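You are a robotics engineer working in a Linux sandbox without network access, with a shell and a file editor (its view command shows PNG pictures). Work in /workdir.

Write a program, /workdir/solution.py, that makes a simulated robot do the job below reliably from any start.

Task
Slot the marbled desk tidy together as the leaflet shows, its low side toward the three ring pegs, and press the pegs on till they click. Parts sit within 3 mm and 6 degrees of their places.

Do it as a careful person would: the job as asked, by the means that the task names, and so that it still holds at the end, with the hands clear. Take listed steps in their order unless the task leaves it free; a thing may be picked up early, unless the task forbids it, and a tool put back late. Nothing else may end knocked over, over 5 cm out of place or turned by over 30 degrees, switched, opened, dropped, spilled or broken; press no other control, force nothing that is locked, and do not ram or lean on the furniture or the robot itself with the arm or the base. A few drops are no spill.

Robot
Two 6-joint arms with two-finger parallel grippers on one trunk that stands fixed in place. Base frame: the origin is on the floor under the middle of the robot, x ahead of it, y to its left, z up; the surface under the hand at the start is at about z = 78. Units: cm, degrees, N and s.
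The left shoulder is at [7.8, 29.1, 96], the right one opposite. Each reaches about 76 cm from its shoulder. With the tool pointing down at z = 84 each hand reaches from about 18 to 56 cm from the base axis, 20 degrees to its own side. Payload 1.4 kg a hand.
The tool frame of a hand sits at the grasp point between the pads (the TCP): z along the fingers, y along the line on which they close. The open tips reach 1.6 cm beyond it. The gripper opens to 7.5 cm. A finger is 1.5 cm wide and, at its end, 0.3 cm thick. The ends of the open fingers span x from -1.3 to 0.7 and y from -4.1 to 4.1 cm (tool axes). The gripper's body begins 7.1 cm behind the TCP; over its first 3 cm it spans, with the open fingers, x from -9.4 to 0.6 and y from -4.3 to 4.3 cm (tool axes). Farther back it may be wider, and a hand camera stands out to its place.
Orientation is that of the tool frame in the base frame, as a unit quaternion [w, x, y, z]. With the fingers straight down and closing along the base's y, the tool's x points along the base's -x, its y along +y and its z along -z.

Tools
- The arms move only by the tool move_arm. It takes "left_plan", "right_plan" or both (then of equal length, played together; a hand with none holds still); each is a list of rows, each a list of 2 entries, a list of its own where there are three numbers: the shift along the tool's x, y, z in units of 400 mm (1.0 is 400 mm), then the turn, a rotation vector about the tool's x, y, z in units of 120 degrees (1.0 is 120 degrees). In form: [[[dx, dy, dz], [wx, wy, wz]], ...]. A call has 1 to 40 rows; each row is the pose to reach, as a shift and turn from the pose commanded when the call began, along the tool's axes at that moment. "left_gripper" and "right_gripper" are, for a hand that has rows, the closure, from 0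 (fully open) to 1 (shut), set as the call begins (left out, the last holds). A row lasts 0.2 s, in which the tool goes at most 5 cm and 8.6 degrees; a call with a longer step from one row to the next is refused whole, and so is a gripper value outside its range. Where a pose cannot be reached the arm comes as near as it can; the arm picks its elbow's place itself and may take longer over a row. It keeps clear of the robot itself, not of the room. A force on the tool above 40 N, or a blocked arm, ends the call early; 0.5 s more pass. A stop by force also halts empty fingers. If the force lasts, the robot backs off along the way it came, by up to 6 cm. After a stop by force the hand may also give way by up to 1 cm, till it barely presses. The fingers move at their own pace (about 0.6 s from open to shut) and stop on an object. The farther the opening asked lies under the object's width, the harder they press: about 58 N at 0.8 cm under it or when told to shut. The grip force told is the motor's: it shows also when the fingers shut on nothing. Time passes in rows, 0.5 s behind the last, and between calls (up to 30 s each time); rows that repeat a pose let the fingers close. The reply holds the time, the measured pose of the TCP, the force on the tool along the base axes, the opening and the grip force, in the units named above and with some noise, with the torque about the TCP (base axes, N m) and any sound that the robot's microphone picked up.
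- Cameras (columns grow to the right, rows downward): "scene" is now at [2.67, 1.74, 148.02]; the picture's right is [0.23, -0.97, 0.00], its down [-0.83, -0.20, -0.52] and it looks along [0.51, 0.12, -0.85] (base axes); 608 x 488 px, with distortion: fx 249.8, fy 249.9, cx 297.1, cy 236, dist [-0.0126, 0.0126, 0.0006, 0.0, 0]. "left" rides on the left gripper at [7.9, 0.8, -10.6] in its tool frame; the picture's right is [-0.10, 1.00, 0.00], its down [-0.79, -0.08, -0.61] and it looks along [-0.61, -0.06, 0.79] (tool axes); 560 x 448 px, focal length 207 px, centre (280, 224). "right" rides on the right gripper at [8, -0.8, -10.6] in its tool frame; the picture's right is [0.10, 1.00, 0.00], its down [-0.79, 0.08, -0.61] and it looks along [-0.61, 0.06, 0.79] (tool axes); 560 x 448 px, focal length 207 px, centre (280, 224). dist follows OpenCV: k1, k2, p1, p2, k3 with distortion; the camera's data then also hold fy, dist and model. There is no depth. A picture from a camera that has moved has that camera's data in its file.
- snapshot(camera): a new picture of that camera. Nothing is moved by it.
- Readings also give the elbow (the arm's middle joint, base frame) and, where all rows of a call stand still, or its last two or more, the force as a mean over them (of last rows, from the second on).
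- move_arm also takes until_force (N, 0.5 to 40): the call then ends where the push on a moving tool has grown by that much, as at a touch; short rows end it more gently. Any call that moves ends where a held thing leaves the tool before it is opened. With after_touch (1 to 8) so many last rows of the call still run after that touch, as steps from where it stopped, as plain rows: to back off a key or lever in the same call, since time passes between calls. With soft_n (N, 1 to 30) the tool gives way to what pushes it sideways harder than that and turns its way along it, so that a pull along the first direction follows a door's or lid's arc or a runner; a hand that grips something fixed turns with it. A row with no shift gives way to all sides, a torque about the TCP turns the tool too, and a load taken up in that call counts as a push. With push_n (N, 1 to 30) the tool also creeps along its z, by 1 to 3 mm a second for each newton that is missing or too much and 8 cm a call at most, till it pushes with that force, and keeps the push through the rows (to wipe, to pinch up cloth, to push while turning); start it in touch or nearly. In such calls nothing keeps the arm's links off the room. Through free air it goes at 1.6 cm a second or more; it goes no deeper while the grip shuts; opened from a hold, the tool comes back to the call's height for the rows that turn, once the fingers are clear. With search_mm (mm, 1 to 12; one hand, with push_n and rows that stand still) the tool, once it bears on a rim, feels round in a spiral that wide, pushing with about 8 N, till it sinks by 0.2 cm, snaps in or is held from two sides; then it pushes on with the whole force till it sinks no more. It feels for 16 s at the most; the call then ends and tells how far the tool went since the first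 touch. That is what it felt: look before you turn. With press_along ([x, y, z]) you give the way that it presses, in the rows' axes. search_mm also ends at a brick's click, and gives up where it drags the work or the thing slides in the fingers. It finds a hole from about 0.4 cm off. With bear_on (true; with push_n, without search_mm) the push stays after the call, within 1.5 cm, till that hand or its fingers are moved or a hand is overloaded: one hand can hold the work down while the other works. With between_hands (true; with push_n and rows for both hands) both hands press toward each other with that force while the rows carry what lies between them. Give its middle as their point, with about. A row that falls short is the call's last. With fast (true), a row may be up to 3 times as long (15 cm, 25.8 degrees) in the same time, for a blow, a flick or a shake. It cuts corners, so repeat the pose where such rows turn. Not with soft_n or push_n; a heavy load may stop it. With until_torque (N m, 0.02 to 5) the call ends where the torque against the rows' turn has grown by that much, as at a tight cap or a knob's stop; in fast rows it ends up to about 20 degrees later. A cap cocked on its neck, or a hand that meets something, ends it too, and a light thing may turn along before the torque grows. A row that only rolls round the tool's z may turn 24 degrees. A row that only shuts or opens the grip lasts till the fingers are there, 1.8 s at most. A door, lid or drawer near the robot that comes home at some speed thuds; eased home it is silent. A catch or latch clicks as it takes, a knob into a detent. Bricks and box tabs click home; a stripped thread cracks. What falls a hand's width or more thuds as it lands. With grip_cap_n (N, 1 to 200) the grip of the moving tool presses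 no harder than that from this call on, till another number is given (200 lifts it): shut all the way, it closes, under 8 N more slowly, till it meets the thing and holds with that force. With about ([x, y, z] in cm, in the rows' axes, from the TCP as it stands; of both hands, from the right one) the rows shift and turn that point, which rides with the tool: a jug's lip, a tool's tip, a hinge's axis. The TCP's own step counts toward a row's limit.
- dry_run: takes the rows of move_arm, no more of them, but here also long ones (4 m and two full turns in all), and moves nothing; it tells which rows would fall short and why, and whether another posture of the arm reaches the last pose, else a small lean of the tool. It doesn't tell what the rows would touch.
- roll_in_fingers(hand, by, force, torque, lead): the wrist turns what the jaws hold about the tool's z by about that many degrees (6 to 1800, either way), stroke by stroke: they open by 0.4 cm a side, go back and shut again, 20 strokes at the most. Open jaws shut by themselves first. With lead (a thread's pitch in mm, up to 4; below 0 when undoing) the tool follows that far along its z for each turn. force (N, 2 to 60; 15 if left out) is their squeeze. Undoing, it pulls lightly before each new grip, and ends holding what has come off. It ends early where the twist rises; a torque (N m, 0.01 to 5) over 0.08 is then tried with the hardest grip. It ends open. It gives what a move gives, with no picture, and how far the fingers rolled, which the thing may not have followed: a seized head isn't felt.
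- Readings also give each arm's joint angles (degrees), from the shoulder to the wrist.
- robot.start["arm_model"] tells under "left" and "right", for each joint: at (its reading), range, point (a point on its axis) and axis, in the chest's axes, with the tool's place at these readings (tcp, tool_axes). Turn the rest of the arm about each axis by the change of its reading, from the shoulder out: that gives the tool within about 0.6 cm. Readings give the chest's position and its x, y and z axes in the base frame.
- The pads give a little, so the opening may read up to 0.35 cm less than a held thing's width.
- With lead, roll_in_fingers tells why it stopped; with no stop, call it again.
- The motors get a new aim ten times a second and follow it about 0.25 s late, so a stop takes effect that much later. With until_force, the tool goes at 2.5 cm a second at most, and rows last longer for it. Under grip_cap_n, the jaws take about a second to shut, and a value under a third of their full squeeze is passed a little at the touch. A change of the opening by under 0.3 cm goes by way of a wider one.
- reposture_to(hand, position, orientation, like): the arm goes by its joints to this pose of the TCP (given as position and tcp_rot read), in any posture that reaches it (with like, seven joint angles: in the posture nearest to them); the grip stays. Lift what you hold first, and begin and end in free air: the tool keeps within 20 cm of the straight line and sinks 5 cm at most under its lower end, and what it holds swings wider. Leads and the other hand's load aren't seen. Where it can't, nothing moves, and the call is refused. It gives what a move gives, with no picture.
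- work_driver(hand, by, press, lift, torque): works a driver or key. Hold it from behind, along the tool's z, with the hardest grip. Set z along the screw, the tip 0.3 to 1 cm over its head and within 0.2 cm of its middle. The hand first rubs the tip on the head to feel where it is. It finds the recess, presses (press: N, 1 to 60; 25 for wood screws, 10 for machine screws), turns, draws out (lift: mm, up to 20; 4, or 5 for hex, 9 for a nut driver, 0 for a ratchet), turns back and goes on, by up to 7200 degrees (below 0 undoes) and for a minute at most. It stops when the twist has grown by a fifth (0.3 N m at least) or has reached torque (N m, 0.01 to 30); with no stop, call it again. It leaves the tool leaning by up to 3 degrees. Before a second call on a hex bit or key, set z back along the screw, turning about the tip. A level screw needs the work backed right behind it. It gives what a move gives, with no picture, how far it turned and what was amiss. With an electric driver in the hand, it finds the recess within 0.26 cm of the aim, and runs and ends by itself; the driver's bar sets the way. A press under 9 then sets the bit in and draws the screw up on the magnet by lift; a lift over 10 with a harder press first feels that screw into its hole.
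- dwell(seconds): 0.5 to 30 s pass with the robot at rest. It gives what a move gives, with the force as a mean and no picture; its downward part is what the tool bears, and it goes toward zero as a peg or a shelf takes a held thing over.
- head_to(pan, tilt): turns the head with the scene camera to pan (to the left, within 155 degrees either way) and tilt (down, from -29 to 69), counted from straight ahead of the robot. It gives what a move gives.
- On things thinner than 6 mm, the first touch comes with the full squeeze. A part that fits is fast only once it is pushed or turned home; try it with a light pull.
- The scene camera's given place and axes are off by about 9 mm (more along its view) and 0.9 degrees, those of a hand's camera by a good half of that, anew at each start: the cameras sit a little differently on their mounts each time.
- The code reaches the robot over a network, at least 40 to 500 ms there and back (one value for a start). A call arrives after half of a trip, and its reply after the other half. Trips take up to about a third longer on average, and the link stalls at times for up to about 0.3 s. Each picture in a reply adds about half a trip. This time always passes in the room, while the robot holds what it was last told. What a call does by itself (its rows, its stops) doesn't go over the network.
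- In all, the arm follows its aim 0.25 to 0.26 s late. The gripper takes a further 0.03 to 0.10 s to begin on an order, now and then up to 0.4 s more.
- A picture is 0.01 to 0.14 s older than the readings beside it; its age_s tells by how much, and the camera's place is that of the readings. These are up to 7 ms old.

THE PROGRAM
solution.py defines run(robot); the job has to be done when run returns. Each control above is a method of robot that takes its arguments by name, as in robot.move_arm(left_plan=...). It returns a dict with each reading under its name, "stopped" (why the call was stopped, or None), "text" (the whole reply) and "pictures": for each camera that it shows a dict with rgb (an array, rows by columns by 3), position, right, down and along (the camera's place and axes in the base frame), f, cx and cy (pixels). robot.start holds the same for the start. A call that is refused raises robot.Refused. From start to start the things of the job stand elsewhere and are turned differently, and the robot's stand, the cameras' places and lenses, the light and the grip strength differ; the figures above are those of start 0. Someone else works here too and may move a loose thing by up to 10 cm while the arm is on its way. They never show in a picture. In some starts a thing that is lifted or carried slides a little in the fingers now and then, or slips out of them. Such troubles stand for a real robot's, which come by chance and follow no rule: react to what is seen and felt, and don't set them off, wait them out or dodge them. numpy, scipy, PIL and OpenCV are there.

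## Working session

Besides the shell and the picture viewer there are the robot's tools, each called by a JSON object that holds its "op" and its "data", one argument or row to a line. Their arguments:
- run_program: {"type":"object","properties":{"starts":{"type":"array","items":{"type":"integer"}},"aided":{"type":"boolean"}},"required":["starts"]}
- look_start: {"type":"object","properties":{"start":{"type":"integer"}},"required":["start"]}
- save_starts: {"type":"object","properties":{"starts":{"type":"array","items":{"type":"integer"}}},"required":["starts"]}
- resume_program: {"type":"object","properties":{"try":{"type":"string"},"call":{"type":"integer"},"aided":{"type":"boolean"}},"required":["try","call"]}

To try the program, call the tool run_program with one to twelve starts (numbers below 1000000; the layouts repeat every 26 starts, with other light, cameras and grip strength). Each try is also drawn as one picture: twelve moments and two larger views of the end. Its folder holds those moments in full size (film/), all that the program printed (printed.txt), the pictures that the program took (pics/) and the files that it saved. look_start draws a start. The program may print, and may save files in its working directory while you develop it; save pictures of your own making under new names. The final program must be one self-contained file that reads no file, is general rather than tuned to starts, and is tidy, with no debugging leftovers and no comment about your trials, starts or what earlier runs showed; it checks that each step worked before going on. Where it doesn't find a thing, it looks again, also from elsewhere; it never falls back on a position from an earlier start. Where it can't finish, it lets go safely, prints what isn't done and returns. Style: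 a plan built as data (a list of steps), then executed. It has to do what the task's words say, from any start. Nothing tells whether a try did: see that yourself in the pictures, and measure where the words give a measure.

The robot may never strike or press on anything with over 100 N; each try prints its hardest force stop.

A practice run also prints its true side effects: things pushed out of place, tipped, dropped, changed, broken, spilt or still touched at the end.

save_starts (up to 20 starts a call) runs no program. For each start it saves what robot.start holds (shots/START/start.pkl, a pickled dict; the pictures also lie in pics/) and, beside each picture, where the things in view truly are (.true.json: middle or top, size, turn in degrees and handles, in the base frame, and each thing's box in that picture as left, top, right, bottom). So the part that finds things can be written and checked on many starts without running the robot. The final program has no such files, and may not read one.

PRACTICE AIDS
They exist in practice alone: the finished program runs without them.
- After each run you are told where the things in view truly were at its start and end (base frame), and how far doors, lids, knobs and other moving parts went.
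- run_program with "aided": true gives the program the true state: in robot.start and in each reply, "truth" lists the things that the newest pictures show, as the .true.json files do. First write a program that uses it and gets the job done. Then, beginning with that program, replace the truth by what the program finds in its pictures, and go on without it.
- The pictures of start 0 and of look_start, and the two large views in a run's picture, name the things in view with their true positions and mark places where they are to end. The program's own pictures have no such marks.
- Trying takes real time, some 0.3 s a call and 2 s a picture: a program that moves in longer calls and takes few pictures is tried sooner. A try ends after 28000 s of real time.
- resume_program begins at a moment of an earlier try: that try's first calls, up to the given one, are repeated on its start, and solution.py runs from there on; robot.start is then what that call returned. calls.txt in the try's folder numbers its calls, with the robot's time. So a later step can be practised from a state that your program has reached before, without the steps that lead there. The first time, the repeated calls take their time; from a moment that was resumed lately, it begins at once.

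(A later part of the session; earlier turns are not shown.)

```bash
cd /workdir && grep -v " see " runs/018_start1/log.txt | cut -c1-170 | head -260
```

```text
  0    0 ===== 0 survey []
  2    2 choose scene rack [('0.84', 223), ('0.84', 223), ('0.80', 213), ('0.83', 225), ('0.31', 84), ('0.73', 192)] [42.75 -4.25 78.9 ] 0.0
  3    2 choose left base [('0.85', 170), ('0.67', 101), ('0.84', 169), ('0.74', 157), ('0.50', 97), ('0.52', 106)] [43.35 31.8  79.5 ] 70.0
  3    2 ===== 1 fit_long ['blue', -135]
  3    2 turn 62.57606638085912 62.57606638085912
 12   22 gripped 3.59 44.1 [-3.9  1.6  1.6]
 14   28 turned 3.59 44.3 [-3.4 -0.4  1.2]
 17   30 hold [  0.2   0.    7.8   0.  155.    0. ]
 26   43 gripped 0.42 55.5 [1.7 0.9 0.8]
 31   49 held blue panel 0.57 96 16 26 [ 0.01 -0.02  0.01 -0.   -0.13  0.13]
 33   51 held blue panel 0.35 56 21 26 [ 0.21 -0.01 -0.02 -0.2  -2.08  0.06]
 34   53 HOVER [-0.54 -0.03  0.74  0.38  3.81 -0.48]
 36   54 held blue panel 0.46 76 18 26 [-0.07  0.03  0.01  0.04  0.28  0.11]
 36   54 CORNER [-0.26  0.05  0.23  0.03  3.85  0.18] [-0.2  0.1  4.1]
 39   57 held blue panel 0.47 78 17 26 [-0.05  0.02  0.02  0.11  0.21 -0.02]
 40   59 HOVER [-0.58 -0.02  0.78 -0.01  3.8  -0.24]
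 42   60 held blue panel 0.50 82 16 26 [-0.04  0.02  0.01  0.13  0.18 -0.01]
 42   60 CORNER [-0.41  0.08  0.21  0.03  3.98  0.13] [-0.9  0.7  2.8]
 44   65 held blue panel 0.48 74 15 26 [-0.05  0.02  0.01  0.09  0.19 -0.14]
 44   65 DOWN [-0.16  0.12  0.17  0.07  1.13  0.21] [-3.2  2.7 13.4]
 48   70 INSPECT blue panel 0.87 101 [-0.01 -0.15 -0.04 -0.92  0.28 -0.02]
 48   70 ===== 2 fit_long ['yellow', -135]
 48   70 hold [  0.2   0.    6.3   0.  155.    0. ]
 60   86 gripped 0.41 54.8 [ 0.7 -0.8  0.4]
 65   95 held yellow panel 0.45 69 15 26 [-0.03 -0.01 -0.    0.07  0.25  0.17]
 67   97 held yellow panel 0.25 39 13 26 [-0.01  0.01 -0.01  0.03  0.08  0.12]
 71  102 HOVER [-0.51 -0.09  0.89 -0.17  4.19 -0.02]
 73  103 held yellow panel 0.28 41 13 26 [ 0.01 -0.   -0.01 -0.03 -0.01  0.03]
 73  103 CORNER [-0.47 -0.07  0.03 -0.36  4.36 -0.02] [ 3.9 -1.   0. ]
 75  108 held yellow panel 0.40 42 14 26 [ 0.01 -0.   -0.01 -0.05 -0.02 -0.06]
 75  108 DOWN [-0.03  0.03 -0.11 -0.31  0.49  0.38] [0.3 2.2 7.9]
 79  113 INSPECT yellow panel 0.74 73 [0.01 0.02 0.   0.22 0.02 0.03]
 79  113 ===== 3 fit_long ['pink', -135]
 79  113 hold [  0.2   0.    4.8   0.  155.    0. ]
 89  126 gripped 0.41 54.4 [-1.6  0.4 -0.1]
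 94  134 held pink panel 0.63 85 19 26 [-0.06 -0.02  0.01  0.    1.01  0.09]
 96  136 held pink panel 0.63 86 16 26 [ 0.02 -0.   -0.01 -0.09 -0.06  0.09]
 97  138 HOVER [-0.53 -0.03  0.86 -0.11  3.92 -0.22]
 99  140 held pink panel 0.61 80 18 26 [ 0.01  0.   -0.    0.06 -0.06 -0.03]
 99  140 CORNER [-0.51 -0.04 -0.08  0.1   3.95 -0.19] [-0.9 -0.4  0.7]
101  144 held pink panel 0.52 49 15 26 [ 0.01  0.01  0.    0.05 -0.04 -0.07]
101  144 DOWN [-0.09  0.   -0.26  0.02  1.06  0.13] [1.8 1.4 4. ]
105  150 INSPECT pink panel 0.84 69 [-0.04  0.01  0.    0.03 -0.11  0.06]
105  150 ===== 4 fit_cross [4, 2.2, -135]
105  150 hold [  -2.15    0.      5.53 -175.73    0.     38.96]
114  162 gripped 0.41 54.8 [ 4.2 -5.7  1.6]
119  170 held teal panel 0.87 104 12 12 [-0.05 -0.   -0.   -0.13  0.36  0.38]
122  173 held teal panel 0.91 108 12 12 [-0.   -0.    0.    0.05  0.02  0.07]
124  176 held teal panel 0.90 94 12 12 [ 0.    0.   -0.    0.08 -0.01  0.09]
124  176 down 5.0 [ 0.07  0.    4.98  0.12  0.06 -0.1 ] [-4.1  0.4  0.6]
126  179 held teal panel 0.93 78 12 12 [-0.   -0.03 -0.   -0.19 -0.01  0.31]
126  179 down 2.8 [-0.02 -0.01  2.72 -0.16  0.11  0.04] [ 0.6 -0.6  0.8]
128  182 held teal panel 1.00 73 12 12 [-0.    0.   -0.   -0.01 -0.01 -0.04]
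128  182 down 1.5 [-0.03 -0.04  1.49 -0.26  0.1   0.02] [-0.5 -0.4  1.5]
130  184 held teal panel 0.95 69 12 12 [ 0.    0.    0.   -0.05 -0.05 -0.02]
130  184 down -0.15 [-0.02 -0.04  0.05 -0.23  0.05  0.07] [ 0.8 -1.   8.8]
134  190 INSPECT teal panel 0.96 52 [-0.04 -0.02  0.03  0.05  0.52 -0.16]
134  190 ===== 5 fit_cross [0, -2.2, -25]
134  190 turn 112.20953199005396 112.20953199005396
142  202 gripped 0.42 55.2 [0.7 0.3 0. ]
145  211 turned 0.42 55.1 [ 3.6 -0.6 -0.4]
148  213 hold [ -2.45   0.     5.22   0.   155.     0.  ]
157  225 gripped 0.41 55.3 [-2.9  1.4  0.7]
162  231 held teal panel 0.86 49 8 8 [-0.25  0.01 -0.1  -0.02  2.27  0.21]
165  234 held teal panel 0.82 47 8 8 [-0.02  0.   -0.    0.06  0.13  0.04]
168  238 held teal panel 0.68 38 8 8 [-0.01  0.   -0.    0.05  0.1   0.03]
168  238 down 5.0 [ 0.18  0.17  5.5  -0.06 -0.29 -0.39] [0.1 1.1 8. ]
169  240 TROUBLE the teal panel sticks on its way down
172  242 held teal panel 0.84 49 8 8 [-0.01  0.01 -0.    0.05  0.07  0.  ]
175  244 held teal panel 0.84 49 8 8 [-0.    0.01  0.    0.04  0.03  0.13]
177  248 held teal panel 0.69 38 8 8 [-0.01 -0.01 -0.   -0.02  0.04 -0.03]
177  248 down 5.0 [ 0.02  0.02  5.11 -0.01  0.4  -0.1 ] [0.2 0.7 0.6]
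179  250 held teal panel 0.81 39 8 8 [ 0.08 -0.02  0.04 -0.12 -0.69 -0.01]
179  250 down 2.8 [ 0.11 -0.05  2.81 -0.17 -0.93 -0.07] [-0.6 -0.3  1.2]
181  252 held teal panel 1.00 43 8 8 [-0.06 -0.   -0.03 -0.04  0.48 -0.04]
181  252 down 1.5 [-0.09 -0.03  1.46 -0.23  0.24 -0.04] [0.  0.2 1. ]
183  255 held teal panel 0.95 37 8 8 [ 0.03 -0.02  0.02 -0.11 -0.26 -0.05]
183  255 down -0.15 [-0.02 -0.03  0.11 -0.33  0.03 -0.15] [ 0.   1.1 11.4]
187  260 INSPECT teal panel 0.98 49 [ 0.04  0.    0.02  0.16  0.06 -0.05]
187  260 ===== 6 fit_cross [2, 6.6, -25]
187  260 hold [ -2.45   0.     5.22   0.   155.     0.  ]
196  272 gripped 0.41 54.5 [-0.4 -0.2 -0.5]
201  278 held teal panel 0.85 45 8 8 [-0.09  0.   -0.02 -0.01  1.19  0.17]
204  280 held teal panel 0.81 43 8 8 [-0.01  0.01  0.    0.08  0.18  0.05]
206  283 held teal panel 0.75 38 8 8 [-0.   -0.    0.    0.07  0.03  0.01]
206  283 down 5.0 [-0.13  0.04  5.   -0.    0.01 -0.01] [ 1.4 -0.7  2.1]
208  286 held teal panel 0.87 40 8 8 [ 0.08 -0.01  0.04  0.   -0.71  0.09]
208  286 down 2.8 [ 0.06  0.02  2.96 -0.03 -0.65  0.01] [-0.3  1.   0.8]
210  288 held teal panel 0.90 36 8 8 [-0.04  0.01 -0.03  0.01  0.26  0.01]
210  288 down 1.5 [ 0.07 -0.02  1.41 -0.22  0.51 -0.19] [-4.9 -0.5 -0.3]
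212  290 held teal panel 0.97 36 8 8 [ 0.02 -0.    0.01 -0.01 -0.15 -0.  ]
212  290 down -0.15 [ 0.05 -0.02  0.05  0.13 -0.41 -0.22] [ 1.1 -0.2  9.6]
216  295 INSPECT teal panel 0.98 49 [ 0.02 -0.   -0.   -0.04  0.08 -0.07]
216  295 ===== 7 fit_cross [6, -6.6, -25]
216  295 hold [ -2.45   0.     5.22   0.   150.     0.  ]
228  310 gripped 0.41 54.9 [ 4.9 -5.2  1.2]
233  320 held teal panel 0.87 54 8 8 [-0.25  0.01 -0.09  0.01  2.45  0.24]
236  322 held teal panel 0.84 52 8 8 [-0.03  0.   -0.01  0.08  0.23 -0.06]
239  326 held teal panel 0.87 52 8 8 [-0.01 -0.   -0.   -0.02  0.08  0.1 ]
239  326 down 5.0 [ 0.17  0.14  5.41  0.22 -0.16 -0.21] [-4.8 -0.8  4.9]
240  329 TROUBLE the teal panel sticks on its way down
243  331 held teal panel 0.84 52 8 8 [ 0.01  0.    0.01  0.04 -0.11 -0.06]
246  333 held teal panel 0.82 51 8 8 [-0.    0.   -0.    0.    0.01  0.03]
248  336 held teal panel 0.88 51 8 8 [-0.01  0.01 -0.    0.    0.09  0.15]
248  336 down 5.0 [ 0.01 -0.04  4.88 -0.16  0.32  0.15] [-0.1  1.2  2.2]
250  338 held teal panel 0.90 44 8 8 [ 0.   -0.    0.    0.02  0.01 -0.02]
250  338 down 2.8 [-0.08 -0.04  2.92 -0.1  -0.07  0.32] [ 0.2 -0.4  1.3]
252  341 held teal panel 0.88 38 8 8 [-0.   -0.   -0.   -0.02  0.03  0.03]
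252  341 down 1.5 [-0.1   0.05  1.44  0.06 -0.34 -0.05] [-0.1 -0.1  1.3]
254  343 held teal panel 0.98 40 8 8 [ 0.03 -0.02  0.01 -0.17 -0.24 -0.05]
254  343 down -0.15 [-0.07  0.01  0.11 -0.22 -0.25  0.04] [-1.  -0.5  6.3]
258  348 INSPECT teal panel 0.98 51 [ 0.03  0.01 -0.01  0.21  0.23 -0.02]
258  348 ===== 8 fit_peg [0, -25]
260  352 patches orange [(np.float64(-0.65), array([31.55, -7.6 ])), (np.float64(-0.61), array([ 37.68, -19.04]))]
263  358 patches orange [(np.float64(-0.86), array([ 37.42, -18.92])), (np.float64(-0.03), array([31.44, -8.24]))]
263  358 choose left orange peg [('0.97', 33), ('0.40', 10), ('0.38', 9), ('0.40', 10), ('0.81', 26), ('0.91', 29), ('0.84', 27), ('0.37', 10), ('0.33', 8), ('0.40', 10),
275  371 gripped 1.6 54.7 [0.  1.3 0.3]
287  387 hover [ 0.05  0.01  0.95 -0.12 -0.01 -0.09]
289  389 touch [ 0.29 -0.06  0.13 -0.44 -0.07  0.04] [-2.1 -0.1  6.8]
290  392    REPLY None ['heard: snap']
290  392 pressed 10 [ 0.25 -0.08 -0.2  -0.58 -0.17  0.16] [-3.8  1.4 12. ]
293  396 ===== 9 fit_peg [1, -25]
296  401 patches purple [(np.float64(-0.79), array([ 51.3 , -20.81])), (np.float64(5.13), array([67.82, -8.26]))]
299  406 patches purple [(np.float64(-0.82), array([ 51.47, -20.89]))]
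299  406 choose right purple peg [('1.00', 30), ('0.90', 26), ('0.90', 27), ('0.39', 9), ('0.50', 11), ('0.45', 10), ('0.57', 16), ('0.97', 29), ('0.93', 28), ('0.40', 10
299  406 relay right True [ 51.2  -20.97  81.   -15.78 159.29   2.78] [36.33  8.51 78.93  0.    0.   51.79]
312  421 gripped 1.68 54.8 [3.9 0.4 3.8]
322  436 patches purple [(np.float64(-0.78), array([36.56,  8.34]))]
322  436 choose right purple peg [('0.78', 28), ('0.42', 15), ('0.84', 27), ('0.72', 23), ('0.59', 19), ('0.39', 13), ('0.41', 11), ('0.42', 15), ('0.79', 26), ('0.68', 2
322  436 relay right False [ 36.58   8.3   80.84 -70.03 145.55  12.35] [ 35.58   1.52  79.87 -46.72  80.93  46.72]
325  442 TROUBLE the purple peg is not where it was
327  448 patches purple [(np.float64(-0.55), array([36.47,  8.23])), (np.float64(5.09), array([67.66, -8.31]))]
330  452 patches purple [(np.float64(-0.88), array([36.04,  8.26]))]
330  452 choose left purple peg [('0.94', 32), ('0.91', 29), ('0.35', 9), ('0.42', 10), ('0.59', 19), ('0.88', 28), ('0.97', 31), ('0.88', 28), ('0.38', 10), ('0.40', 10)
330  452 relay left False [ 35.54   8.63  80.65  43.39 131.23 -17.09] [  36.22    8.47   79.16  -13.48   -9.36 -109.82]
339  462 TROUBLE the purple peg is not where it was
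343  470 patches purple [(np.float64(-0.57), array([36.5,  8.2])), (np.float64(5.09), array([67.69, -8.36]))]
346  474 patches purple [(np.float64(-0.88), array([36.08,  8.23]))]
346  474 choose left purple peg [('1.00', 34), ('0.91', 29), ('0.38', 10), ('0.42', 10), ('0.36', 12), ('0.84', 27), ('0.94', 30), ('0.91', 29), ('0.38', 9), ('0.44', 12)
357  486 gripped 1.68 55.0 [0.1 0.5 0.5]
367  498 hover [ 0.14  0.03  0.93 -0.17 -0.28 -0.14]
368  500    REPLY None ['heard: snap']
369  500 touch [ 0.29 -0.01 -0.05 -0.05  0.12  0.08] [-2.7  0.1  6.2]
372  504 ===== 10 fit_peg [2, -25]
375  510 patches orange [(np.float64(-0.67), array([ 37.66, -19.19]))]
378  517 patches orange [(np.float64(-0.82), array([ 37.51, -19.22])), (np.float64(0.78), array([42.2, -9.9]))]
378  517 choose left orange peg [('1.00', 34), ('0.42', 11), ('0.38', 9), ('0.38', 10), ('0.81', 26), ('1.00', 32), ('0.78', 25), ('0.38', 10), ('0.38', 9), ('0.46', 13),
389  528 gripped 1.65 55.0 [-0.3  1.  -0.4]
399  543 hover [ 0.1   0.    0.84 -0.07  0.04 -0.02]
401  545 touch [ 0.37  0.01  0.04  0.08 -0.02  0.33] [-1.6  0.2  7.3]
402  548    REPLY None ['heard: snap']
402  548 pressed 10 [ 0.37 -0.09 -0.28 -0.05 -0.08  0.35] [-6.4  1.  20.6]
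405  552 ===== 11 finish []
407  557 real time 850.740799665451 cpu 77.207787327
```

```bash
cd /workdir && grep -v " see " runs/018_start2/log.txt | cut -c1-150 | head -230
```

```text
  0    0 ===== 0 survey []
  2    3 choose scene rack [('0.65', 157), ('0.64', 154), ('0.64', 154), ('0.63', 150), ('0.24', 59), ('0.68', 160)] [ 54.75 -17.    78.9 ] -4.0
  3    3 choose left base [('0.95', 84), ('0.48', 64), ('0.55', 50), ('0.45', 64), ('0.55', 50), ('0.22', 35)] [50.03 19.34 79.5 ] 25.0
  3    3 ===== 1 fit_long ['blue', -135]
  3    3 turn 95.04077735015 47.520388675075
 12   19 gripped 3.58 53.5 [ 3.1 -0.6  1.7]
 14   24 turned 3.58 53.4 [ 9.9 -3.5  1.7]
 17   27 turn 49.92882262026217 49.92882262026217
 28   46 gripped 3.58 48.0 [ 4.4 -1.6  2.6]
 30   51 turned 3.58 48.5 [-3.1  0.6  1.2]
 33   53 hold [  0.2   0.    7.8   0.  150.    0. ]
 43   67 gripped 0.42 53.7 [-4.8  3.9 -0.3]
 48   74 held blue panel 0.41 74 15 26 [ 0.04 -0.03 -0.01 -0.12 -0.25 -0.01]
 50   76 held blue panel 0.37 67 16 26 [ 0.01  0.01 -0.02  0.05  0.    0.03]
 51   77 HOVER [-0.55  0.04  0.81 -0.15  3.71  0.21]
 53   79 held blue panel 0.37 61 15 26 [ 0.02 -0.   -0.02 -0.01  0.01  0.01]
 53   79 CORNER [-0.43 -0.03 -0.02  0.28  3.98 -0.37] [ 3.1 -0.8  0.5]
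 55   83 held blue panel 0.46 65 10 26 [-0.28  0.06  0.06  0.12  2.23 -0.3 ]
 55   83 DOWN [-0.2   0.02 -0.41 -0.06  3.07 -0.15] [-1.3  0.4  2.6]
 58   86 held blue panel 0.38 68 17 26 [ 0.28 -0.06 -0.04 -0.13 -2.27  0.27]
 62   90 HOVER [-0.51 -0.03  0.85 -0.02  4.06  0.14]
 64   92 held blue panel 0.35 61 15 26 [ 0.01 -0.   -0.02  0.02  0.    0.02]
 64   92 CORNER [-0.24 -0.04  0.17  0.2   3.78  0.12] [-3.6  1.1 -0.4]
 66   96 held blue panel 0.44 62 10 26 [-0.28  0.06  0.06  0.08  2.25 -0.32]
 66   96 DOWN [-0.18 -0.02 -0.43  0.08  2.94 -0.16] [2.6 0.3 4.5]
 69  100 held blue panel 0.36 64 15 26 [ 0.28 -0.05 -0.05 -0.06 -2.26  0.32]
 73  104 HOVER [-0.51  0.14  0.86  0.1   4.31  0.32]
 75  106 held blue panel 0.38 63 15 26 [ 0.   -0.   -0.02 -0.    0.03  0.02]
 75  106 CORNER [-0.34 -0.03  0.03  0.01  4.11  0.19] [1.5 0.7 1.1]
 77  110 held blue panel 0.47 63 11 26 [-0.28  0.06  0.06  0.09  2.26 -0.33]
 77  110 DOWN [-0.17  0.01 -0.45  0.04  2.58 -0.27] [2.2 1.1 5.5]
 80  113 held blue panel 0.37 65 15 26 [ 0.28 -0.05 -0.04 -0.09 -2.28  0.31]
 81  114 HOVER [-0.59  0.03  0.96  0.1   3.72 -0.02]
 83  116 held blue panel 0.36 61 15 26 [ 0.   -0.01 -0.01 -0.02  0.02 -0.03]
 83  116 CORNER [-0.32 -0.    0.08 -0.03  3.88 -0.13] [0.7 0.7 0.5]
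 85  120 held blue panel 0.48 60 14 26 [ 0.01 -0.   -0.01 -0.03  0.01 -0.06]
 85  120 DOWN [ 0.13 -0.03 -0.23 -0.33  0.62  0.22] [3.3 0.5 5.7]
 89  125 INSPECT blue panel 0.84 103 [ 0.01 -0.05 -0.02 -0.33  0.09  0.01]
 89  125 ===== 2 fit_long ['yellow', -135]
 98  140 gripped 0.42 54.1 [-0.8  0.   2.3]
103  146 held yellow panel 0.71 108 18 26 [ 0.03 -0.03  0.04 -0.02 -0.21  0.65]
105  148 held yellow panel 0.77 118 20 26 [-0.01  0.    0.04 -0.04 -0.11  0.12]
107  151 HOVER [ 0.02  0.04  2.44  0.3   4.29 -0.17]
109  154 held yellow panel 0.70 86 16 26 [-0.1  -0.01  0.02  0.    0.68  0.09]
109  154 RAILS [-0.11 -0.01  1.09  0.49  0.95  0.02] [ 9.2  5.9 -1. ]
110  156 down [ 0.08  0.01  0.11  0.22  0.08 -0.03] [2.4 1.5 0.6]
114  160 INSPECT yellow panel 0.84 96 [ 0.07 -0.01  0.02 -0.13  0.22 -0.04]
115  165 hold [  0.2   0.    6.3   0.  155.    0. ]
124  176 gripped 0.42 54.4 [ 3.6 -3.5  1.6]
129  182 held yellow panel 0.51 80 12 26 [-0.09  0.03  0.03  0.32  1.27 -0.29]
131  185 held yellow panel 0.43 67 15 26 [ 0.01  0.01 -0.01  0.06 -0.03 -0.01]
133  187 HOVER [-0.56 -0.04  0.69  0.19  4.2  -0.05]
135  189 held yellow panel 0.45 70 15 26 [-0.04  0.03 -0.01  0.16  0.22  0.05]
135  189 CORNER [-0.04  0.05  0.47  0.17  3.69 -0.03] [-3.1  0.9  2.1]
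138  192 held yellow panel 0.47 73 17 26 [-0.01  0.   -0.01  0.03  0.08 -0.01]
141  195 HOVER [-0.46 -0.03  0.71  0.15  3.99  0.01]
143  196 held yellow panel 0.48 72 16 26 [-0.05  0.02 -0.02  0.12  0.3   0.01]
143  196 CORNER [-0.53  0.06  0.07  0.11  4.34  0.08] [-0.2  0.4  0.2]
145  201 held yellow panel 0.64 70 15 26 [-0.04 -0.01 -0.   -0.08  0.35 -0.14]
145  201 DOWN [-0.35  0.1  -0.34 -0.14  1.94  0.08] [ 3.6 -0.1  5.9]
149  205 INSPECT yellow panel 0.83 81 [-0.01 -0.02 -0.   -0.16  0.09  0.07]
149  205 ===== 3 fit_long ['pink', -135]
149  205 hold [  0.2   0.    4.8   0.  135.    0. ]
157  218 gripped 0.39 53.6 [ 3.2 -4.   2.8]
162  225 held pink panel 0.79 117 17 17 [ 0.01 -0.02  0.04  0.28  0.04 -0.1 ]
164  228 held pink panel 0.73 108 13 17 [ 0.02  0.01  0.01  0.06 -0.11  0.04]
166  230 HOVER [-0.45  0.03  0.73  0.25  4.23 -0.07]
168  232 held pink panel 0.66 92 15 17 [-0.   -0.    0.    0.01  0.01 -0.03]
168  232 CORNER [-0.32 -0.04  0.18  0.4   3.95 -0.2 ] [1.  0.4 1.7]
170  236 held pink panel 0.71 70 15 17 [ 0.01 -0.    0.   -0.06 -0.01 -0.08]
170  236 DOWN [ 0.02  0.01 -0.05 -0.42 -0.07 -0.13] [1.7 1.9 6.3]
174  241 INSPECT pink panel 0.80 69 [ 0.   -0.01  0.03 -0.47 -0.34  0.07]
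174  241 ===== 4 fit_cross [4, 2.2, -135]
184  258 gripped 0.39 54.7 [2.9 0.9 2.3]
189  264 held teal panel 0.70 88 12 12 [-0.05  0.05 -0.02 -0.35  0.3   0.45]
191  265 held teal panel 0.49 61 12 12 [-0.01  0.   -0.01  0.06  0.11  0.04]
196  270 HOVER [-0.17  0.01  2.67 -0.11 -3.84  0.09]
198  273 held teal panel 0.67 64 12 12 [-0.    0.   -0.    0.02 -0.02  0.03]
198  273 RAILS [ 0.07  0.03  1.07 -0.27 -0.41 -0.04] [4.7 2.9 0.2]
199  275 down [-0.08  0.05  0.05  0.19  0.26  0.01] [-9.1 -6.1  0.1]
203  279 INSPECT teal panel 0.93 63 [-0.03 -0.01  0.04  0.04  0.12  0.15]
204  285 hold [  -2.15    0.      5.53 -173.87    0.     46.59]
213  295 gripped 0.39 54.4 [ 5.7 -5.1  0.3]
218  302 held teal panel 0.85 109 12 12 [-0.07  0.    0.01 -0.17  0.42 -0.07]
221  304 held teal panel 0.82 105 12 12 [-0.01  0.    0.   -0.02  0.02 -0.06]
223  307 held teal panel 0.85 96 12 12 [ 0.01  0.01  0.   -0.07 -0.03  0.1 ]
223  307 down 5.0 [ 0.02  0.04  5.08 -0.2   0.04  0.15] [-0.4 -1.   0.7]
225  310 held teal panel 0.90 78 12 12 [-0.   -0.    0.   -0.    0.01  0.  ]
225  310 down 2.8 [-0.01  0.04  2.8  -0.15  0.14 -0.08] [-0.5  0.   0.1]
227  312 held teal panel 0.95 77 12 12 [-0.01 -0.    0.01 -0.01  0.08 -0.  ]
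227  312 down 1.5 [-0.08  0.03  1.59  0.22  0.16  0.03] [-0.8  0.2  1. ]
229  315 held teal panel 0.96 77 12 12 [ 0.01 -0.    0.01 -0.03 -0.01  0.  ]
229  315 down -0.15 [-0.08 -0.01 -0.01 -0.15 -0.27  0.43] [ 3.4 -1.3  8.4]
233  320 INSPECT teal panel 0.98 54 [-0.05  0.    0.   -0.22  0.12 -0.11]
233  320 ===== 5 fit_cross [0, -2.2, -25]
233  320 turn 112.53596305235465 112.53596305235465
242  333 gripped 0.42 54.2 [-0.6 -0.6  0.1]
245  342 turned 0.42 53.9 [ 5.4 -1.5  3.2]
246  343    REPLY None ["left hand out of reach, approached as far as the arm can: row 1 (row 1: the arm can't take that pose from this posture; short
246  343 TROUBLE the left arm fell short
248  346 hold [ -2.45   0.     5.22   0.   155.     0.  ]
255  354 gripped 0.42 54.3 [ 0.  -0.4  1.8]
260  360 held teal panel 0.89 47 6 6 [-0.05 -0.01 -0.02 -0.    0.49  0.06]
263  362 held teal panel 0.89 47 6 6 [-0.   -0.01 -0.   -0.04  0.   -0.  ]
269  369 held teal panel 0.66 33 6 6 [ 0.02  0.01  0.    0.06 -0.23  0.06]
269  369 down 5.0 [-0.02 -0.04  5.11  0.32 -0.48 -0.18] [1.3 0.3 0.9]
271  371 held teal panel 0.74 32 6 6 [-0.    0.   -0.    0.03 -0.04  0.03]
271  371 down 2.8 [-0.04 -0.06  2.69 -0.2   0.47 -0.11] [-3.5  1.1 -0.7]
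273  374 held teal panel 0.95 35 6 6 [-0.02  0.01 -0.    0.04  0.21  0.02]
273  374 down 1.5 [-0.08 -0.04  1.39 -0.06  0.35 -0.14] [ 5.9 -1.1  0.2]
275  376 held teal panel 1.00 34 6 6 [ 0.06  0.    0.03 -0.   -0.58  0.04]
275  376 down -0.15 [ 0.03 -0.04  0.1   0.1  -0.49 -0.07] [1.2 0.  6.2]
279  381 INSPECT teal panel 1.00 49 [ 0.04  0.02 -0.01  0.57  0.14 -0.14]
279  381 ===== 6 fit_cross [2, 6.6, -25]
279  381 hold [ -2.45   0.     5.22   0.   150.     0.  ]
287  391 gripped 0.42 54.0 [ 3.8 -4.5  1.6]
292  398 held teal panel 0.88 51 8 8 [-0.12 -0.02 -0.04  0.02  1.26  0.01]
295  400 held teal panel 0.83 49 8 8 [-0.01  0.    0.    0.15  0.06 -0.08]
298  404 held teal panel 0.73 41 8 8 [-0.01 -0.   -0.01 -0.04  0.13  0.07]
298  404 down 5.0 [ 0.15  0.02  5.15 -0.1   0.06 -0.31] [-1.  -0.2  0.3]
300  407 held teal panel 0.77 36 8 8 [ 0.08 -0.01  0.05 -0.02 -0.68  0.02]
300  407 down 2.8 [ 0.12  0.01  2.94 -0.12 -0.48  0.04] [0.  0.1 1.3]
302  409 held teal panel 0.88 35 8 8 [-0.06 -0.01 -0.04 -0.06  0.52 -0.07]
302  409 down 1.5 [-0.04 -0.05  1.42 -0.17  0.79 -0.1 ] [ 1.5 -1.3  0.8]
304  412 held teal panel 0.84 32 8 8 [ 0.04 -0.01  0.02 -0.1  -0.28 -0.03]
304  412 down -0.15 [-0.03 -0.06  0.04 -0.11  0.12 -0.27] [ 3.2 -1.2  5.4]
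308  417 INSPECT teal panel 0.96 46 [ 0.02  0.01 -0.01  0.16  0.14 -0.09]
308  417 ===== 7 fit_cross [6, -6.6, -25]
317  429 gripped 0.42 54.1 [-2.8 -0.9 -0.6]
322  436 held teal panel 0.76 42 8 8 [ 0.02 -0.02  0.03 -0.13  0.17  0.15]
324  438 held teal panel 0.72 41 8 8 [-0.02 -0.01 -0.01 -0.14  0.11  0.08]
326  440 HOVER [-0.06 -0.05  2.4  -0.23  4.29 -0.08]
328  443 held teal panel 0.88 38 8 8 [ 0.    0.03 -0.    0.19  0.02  0.07]
328  443 RAILS [-0.05  0.    1.32  0.76  0.38  0.06] [-2.7 -2.7 -2.2]
329  445 down [ 0.08  0.01  0.13  0.26 -0.44  0.17] [2.7 2.4 0. ]
333  449 INSPECT teal panel 0.99 74 [0.1  0.08 0.06 0.62 0.27 0.51]
334  454 hold [ -2.45   0.     5.22   0.   155.     0.  ]
343  464 gripped 0.42 53.6 [-0.9  0.8 -0.2]
348  470 held teal panel 0.67 36 1 6 [-0.01 -0.01  0.02 -0.03  0.51  0.09]
351  473 held teal panel 0.89 47 6 6 [ 0.02 -0.01  0.04  0.01  0.26 -0.01]
354  477 held teal panel 0.67 34 6 6 [ 0.06  0.    0.04  0.08 -0.42  0.08]
354  477 down 5.0 [ 0.35  0.03  5.23  0.22 -0.77 -0.21] [-0.1 -0.3  0.4]
356  480 held teal panel 0.74 31 6 6 [ 0.04 -0.01  0.02 -0.1  -0.23  0.01]
356  480 down 2.8 [-0.04 -0.03  2.72  0.03 -0.11  0.06] [0.  0.6 1.9]
358  482 held teal panel 0.95 35 6 6 [-0.06  0.02 -0.03  0.09  0.47  0.01]
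358  482 down 1.5 [-0.09  0.03  1.41 -0.07  0.77  0.13] [-4.  -0.2 -0.1]
360  484 held teal panel 1.00 35 6 6 [ 0.03  0.01  0.02  0.02 -0.23  0.07]
360  484 down -0.15 [-0.    0.01  0.07  0.04 -0.15  0.09] [ 4.7 -0.6  5.1]
364  489 INSPECT teal panel 1.00 49 [-0.01  0.01 -0.01  0.32 -0.02 -0.06]
364  489 ===== 8 fit_peg [0, -25]
366  494 patches orange [(np.float64(-0.66), array([ 58.97, -29.58])), (np.float64(-0.49), array([ 38.09, -10.2 ]))]
369  498 patches orange [(np.float64(-0.77), array([ 58.93, -29.85]))]
369  498 choose right orange peg [('0.97', 29), ('0.88', 29), ('0.64', 21), ('0.38', 10), ('0.40', 10), ('0.50', 13), ('0.71', 24), ('0.76', 26), ('0.
369  498 relay right True [ 58.77 -29.83  80.98  -0.25 160.     0.04] [44.36 -3.44 78.91  0.    0.   34.67]
379  511 gripped 1.62 54.2 [-0.6  0.2  0.9]
389  526 patches orange [(np.float64(-0.64), array([44.45, -3.32])), (np.float64(1.18), array([38.86, -9.83])), (np.float64(1.31), array([ 49.96, -13.
389  526 choose right orange peg [('1.00', 36), ('0.76', 26), ('0.82', 28), ('0.74', 25), ('0.76', 26), ('0.37', 11), ('0.36', 12), ('0.69', 25), ('0.
402  545 gripped 1.68 54.0 [-1.1 -0.3 -0.1]
411  557 hover [ 0.03 -0.05  0.92 -0.15  0.02 -0.24]
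413  559 touch [ 0.25 -0.2   0.53  0.17 -0.2   0.  ] [-7.8  1.2 11.8]
419  565 hover [-0.02 -0.02  1.03 -0.14  0.02 -0.3 ]
421  567 touch [ 0.1  -0.03  0.27 -0.16 -0.49  0.48] [-2.1 -0.2  9.2]
422  570    REPLY None ['heard: snap']
422  570 pressed 10 [ 0.1  -0.06 -0.06 -0.42 -0.55  0.66] [-1.8  1.5 11.7]
425  573 ===== 9 fit_peg [1, -25]
428  579 patches purple [(np.float64(-0.59), array([ 36.26, -27.78])), (np.float64(4.49), array([ 74.86, -18.17]))]
431  582 patches purple [(np.float64(-0.91), array([ 36.31, -27.99])), (np.float64(5.35), array([ 76.76, -28.31]))]
431  582 choose right purple peg [('0.93', 28), ('0.85', 28), ('0.73', 24), ('0.38', 10), ('0.42', 10), ('0.42', 10), ('0.59', 20), ('0.71', 24), ('0.
443  599 gripped 1.65 53.4 [ 1.  -3.1  0.6]
454  614 hover [ 0.13  0.04  0.97  0.23 -0.34  0.2 ]
456  616 touch [ 0.4  -0.08  0.23 -0.04 -0.43  0.26] [-1.3 -0.4  4.9]
457  619    REPLY None ['heard: snap']
457  619 pressed 10 [ 0.45 -0.18 -0.22 -0.55 -0.75  0.15] [-8.6  3.6 13.6]
460  622 ===== 10 fit_peg [2, -25]
463  629 patches orange [(np.float64(-0.51), array([ 37.95, -10.2 ]))]
466  634 patches orange [(np.float64(-0.94), array([ 37.94, -10.21]))]
466  634 choose left orange peg [('1.00', 34), ('0.46', 13), ('0.38', 9), ('0.39', 9), ('0.84', 27), ('0.91', 29), ('0.84', 27), ('0.41', 11), ('0.38'
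477  645 gripped 1.62 53.8 [-0.8 -0.6  0.5]
489  659 hover [ 0.08  0.05  0.86 -0.04 -0.02  0.24]
491  661 touch [ 0.37 -0.08  0.14  0.05 -0.39 -0.44] [-2.6  1.   4.6]
492  664    REPLY None ['heard: snap']
492  664 pressed 10 [ 0.3  -0.13 -0.26 -0.25 -0.32 -0.5 ] [-3.9  1.2 12.5]
495  667 ===== 11 finish []
497  673 real time 1002.9314949512482 cpu 87.240708133
```

```bash
cd /workdir
sed -n 1,60p dev/t14.py; grep "246 " runs/018_start2/log.txt | cut -c1-420
```

```text
exec(open('dev/load.py').read())
def note(*a): pass
for s in map(int,sys.argv[1:]) if len(sys.argv)>1 else range(26):
    job=Job(Fake(pickle.load(open(f'shots/{s}/start.pkl','rb')))); w=job.world; T=truth(s)
    r=[t for t in T if t['name']=='panel board'][0]
    w.put(w.rack,None,flat(*r['centre'][:2],78.9,r['yaw']+90),GUESSED)
    w.put(w.base,None,flat(*job.home(),79.5,job.left.bearing(job.home())+STUDS_NEAR-90),GUESSED)
    for c in GROOVE_Y: job.seated(job.long_panel(c),flat(0,GROOVE_Y[c],-.6,180))
    for k,x in zip((0,2,4,6),LONG_SLOTS): job.seated(w.panels[k],flat(x,1.2,0.05,90))
    seat=flat(0,STUD_Y,.1,90); peg=w.pegs[0]; out=[]; t0=time.time()
    tilts=[tilt for tilt in STUD_TILTS if all(job.left.room(w.base.frame@flat(x,STUD_Y,.1,90)@peg_hold(tilt))>ROOM for x in STUD_X)]
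    for t in [t for t in T if t['name']=='ring peg']:
        c=t['centre']; fr=flat(*c[:2],job.level_at(c),0)
        g=next(job.grasps(job.left,peg,fr,tilts),None)
        if g: out.append('L%d/%d'%(g[1],wrap(yaw_of(g[0])-job.left.bearing(c))))
        else:
            g=next(job.ways_to_stand(peg,fr),None); out.append(g[0].side if g else 'NONE')
        o=''
        for yaw in range(0,360,45):
            f=fr@spin(z=yaw)@LYING
            g=next(job.ways_to_stand(peg,f),None)
            if g: o+=g[0].side[0].upper()
            else:
                g=next(job.ways_to_lay(peg,f),None); o+=g[0].side[0] if g else '-'
        out.append(o)
    print(s,tilts,['%.2f'%w.clearance(w.base.frame@seat@peg_hold(t),3.0) for t in tilts],out,'%.0fs'%(time.time()-t0),flush=True)
246  343    REPLY None ["left hand out of reach, approached as far as the arm can: row 1 (row 1: the arm can't take that pose from this posture; short by 0.0 cm and 4.0 degrees)"]
246  343 TROUBLE the left arm fell short
```

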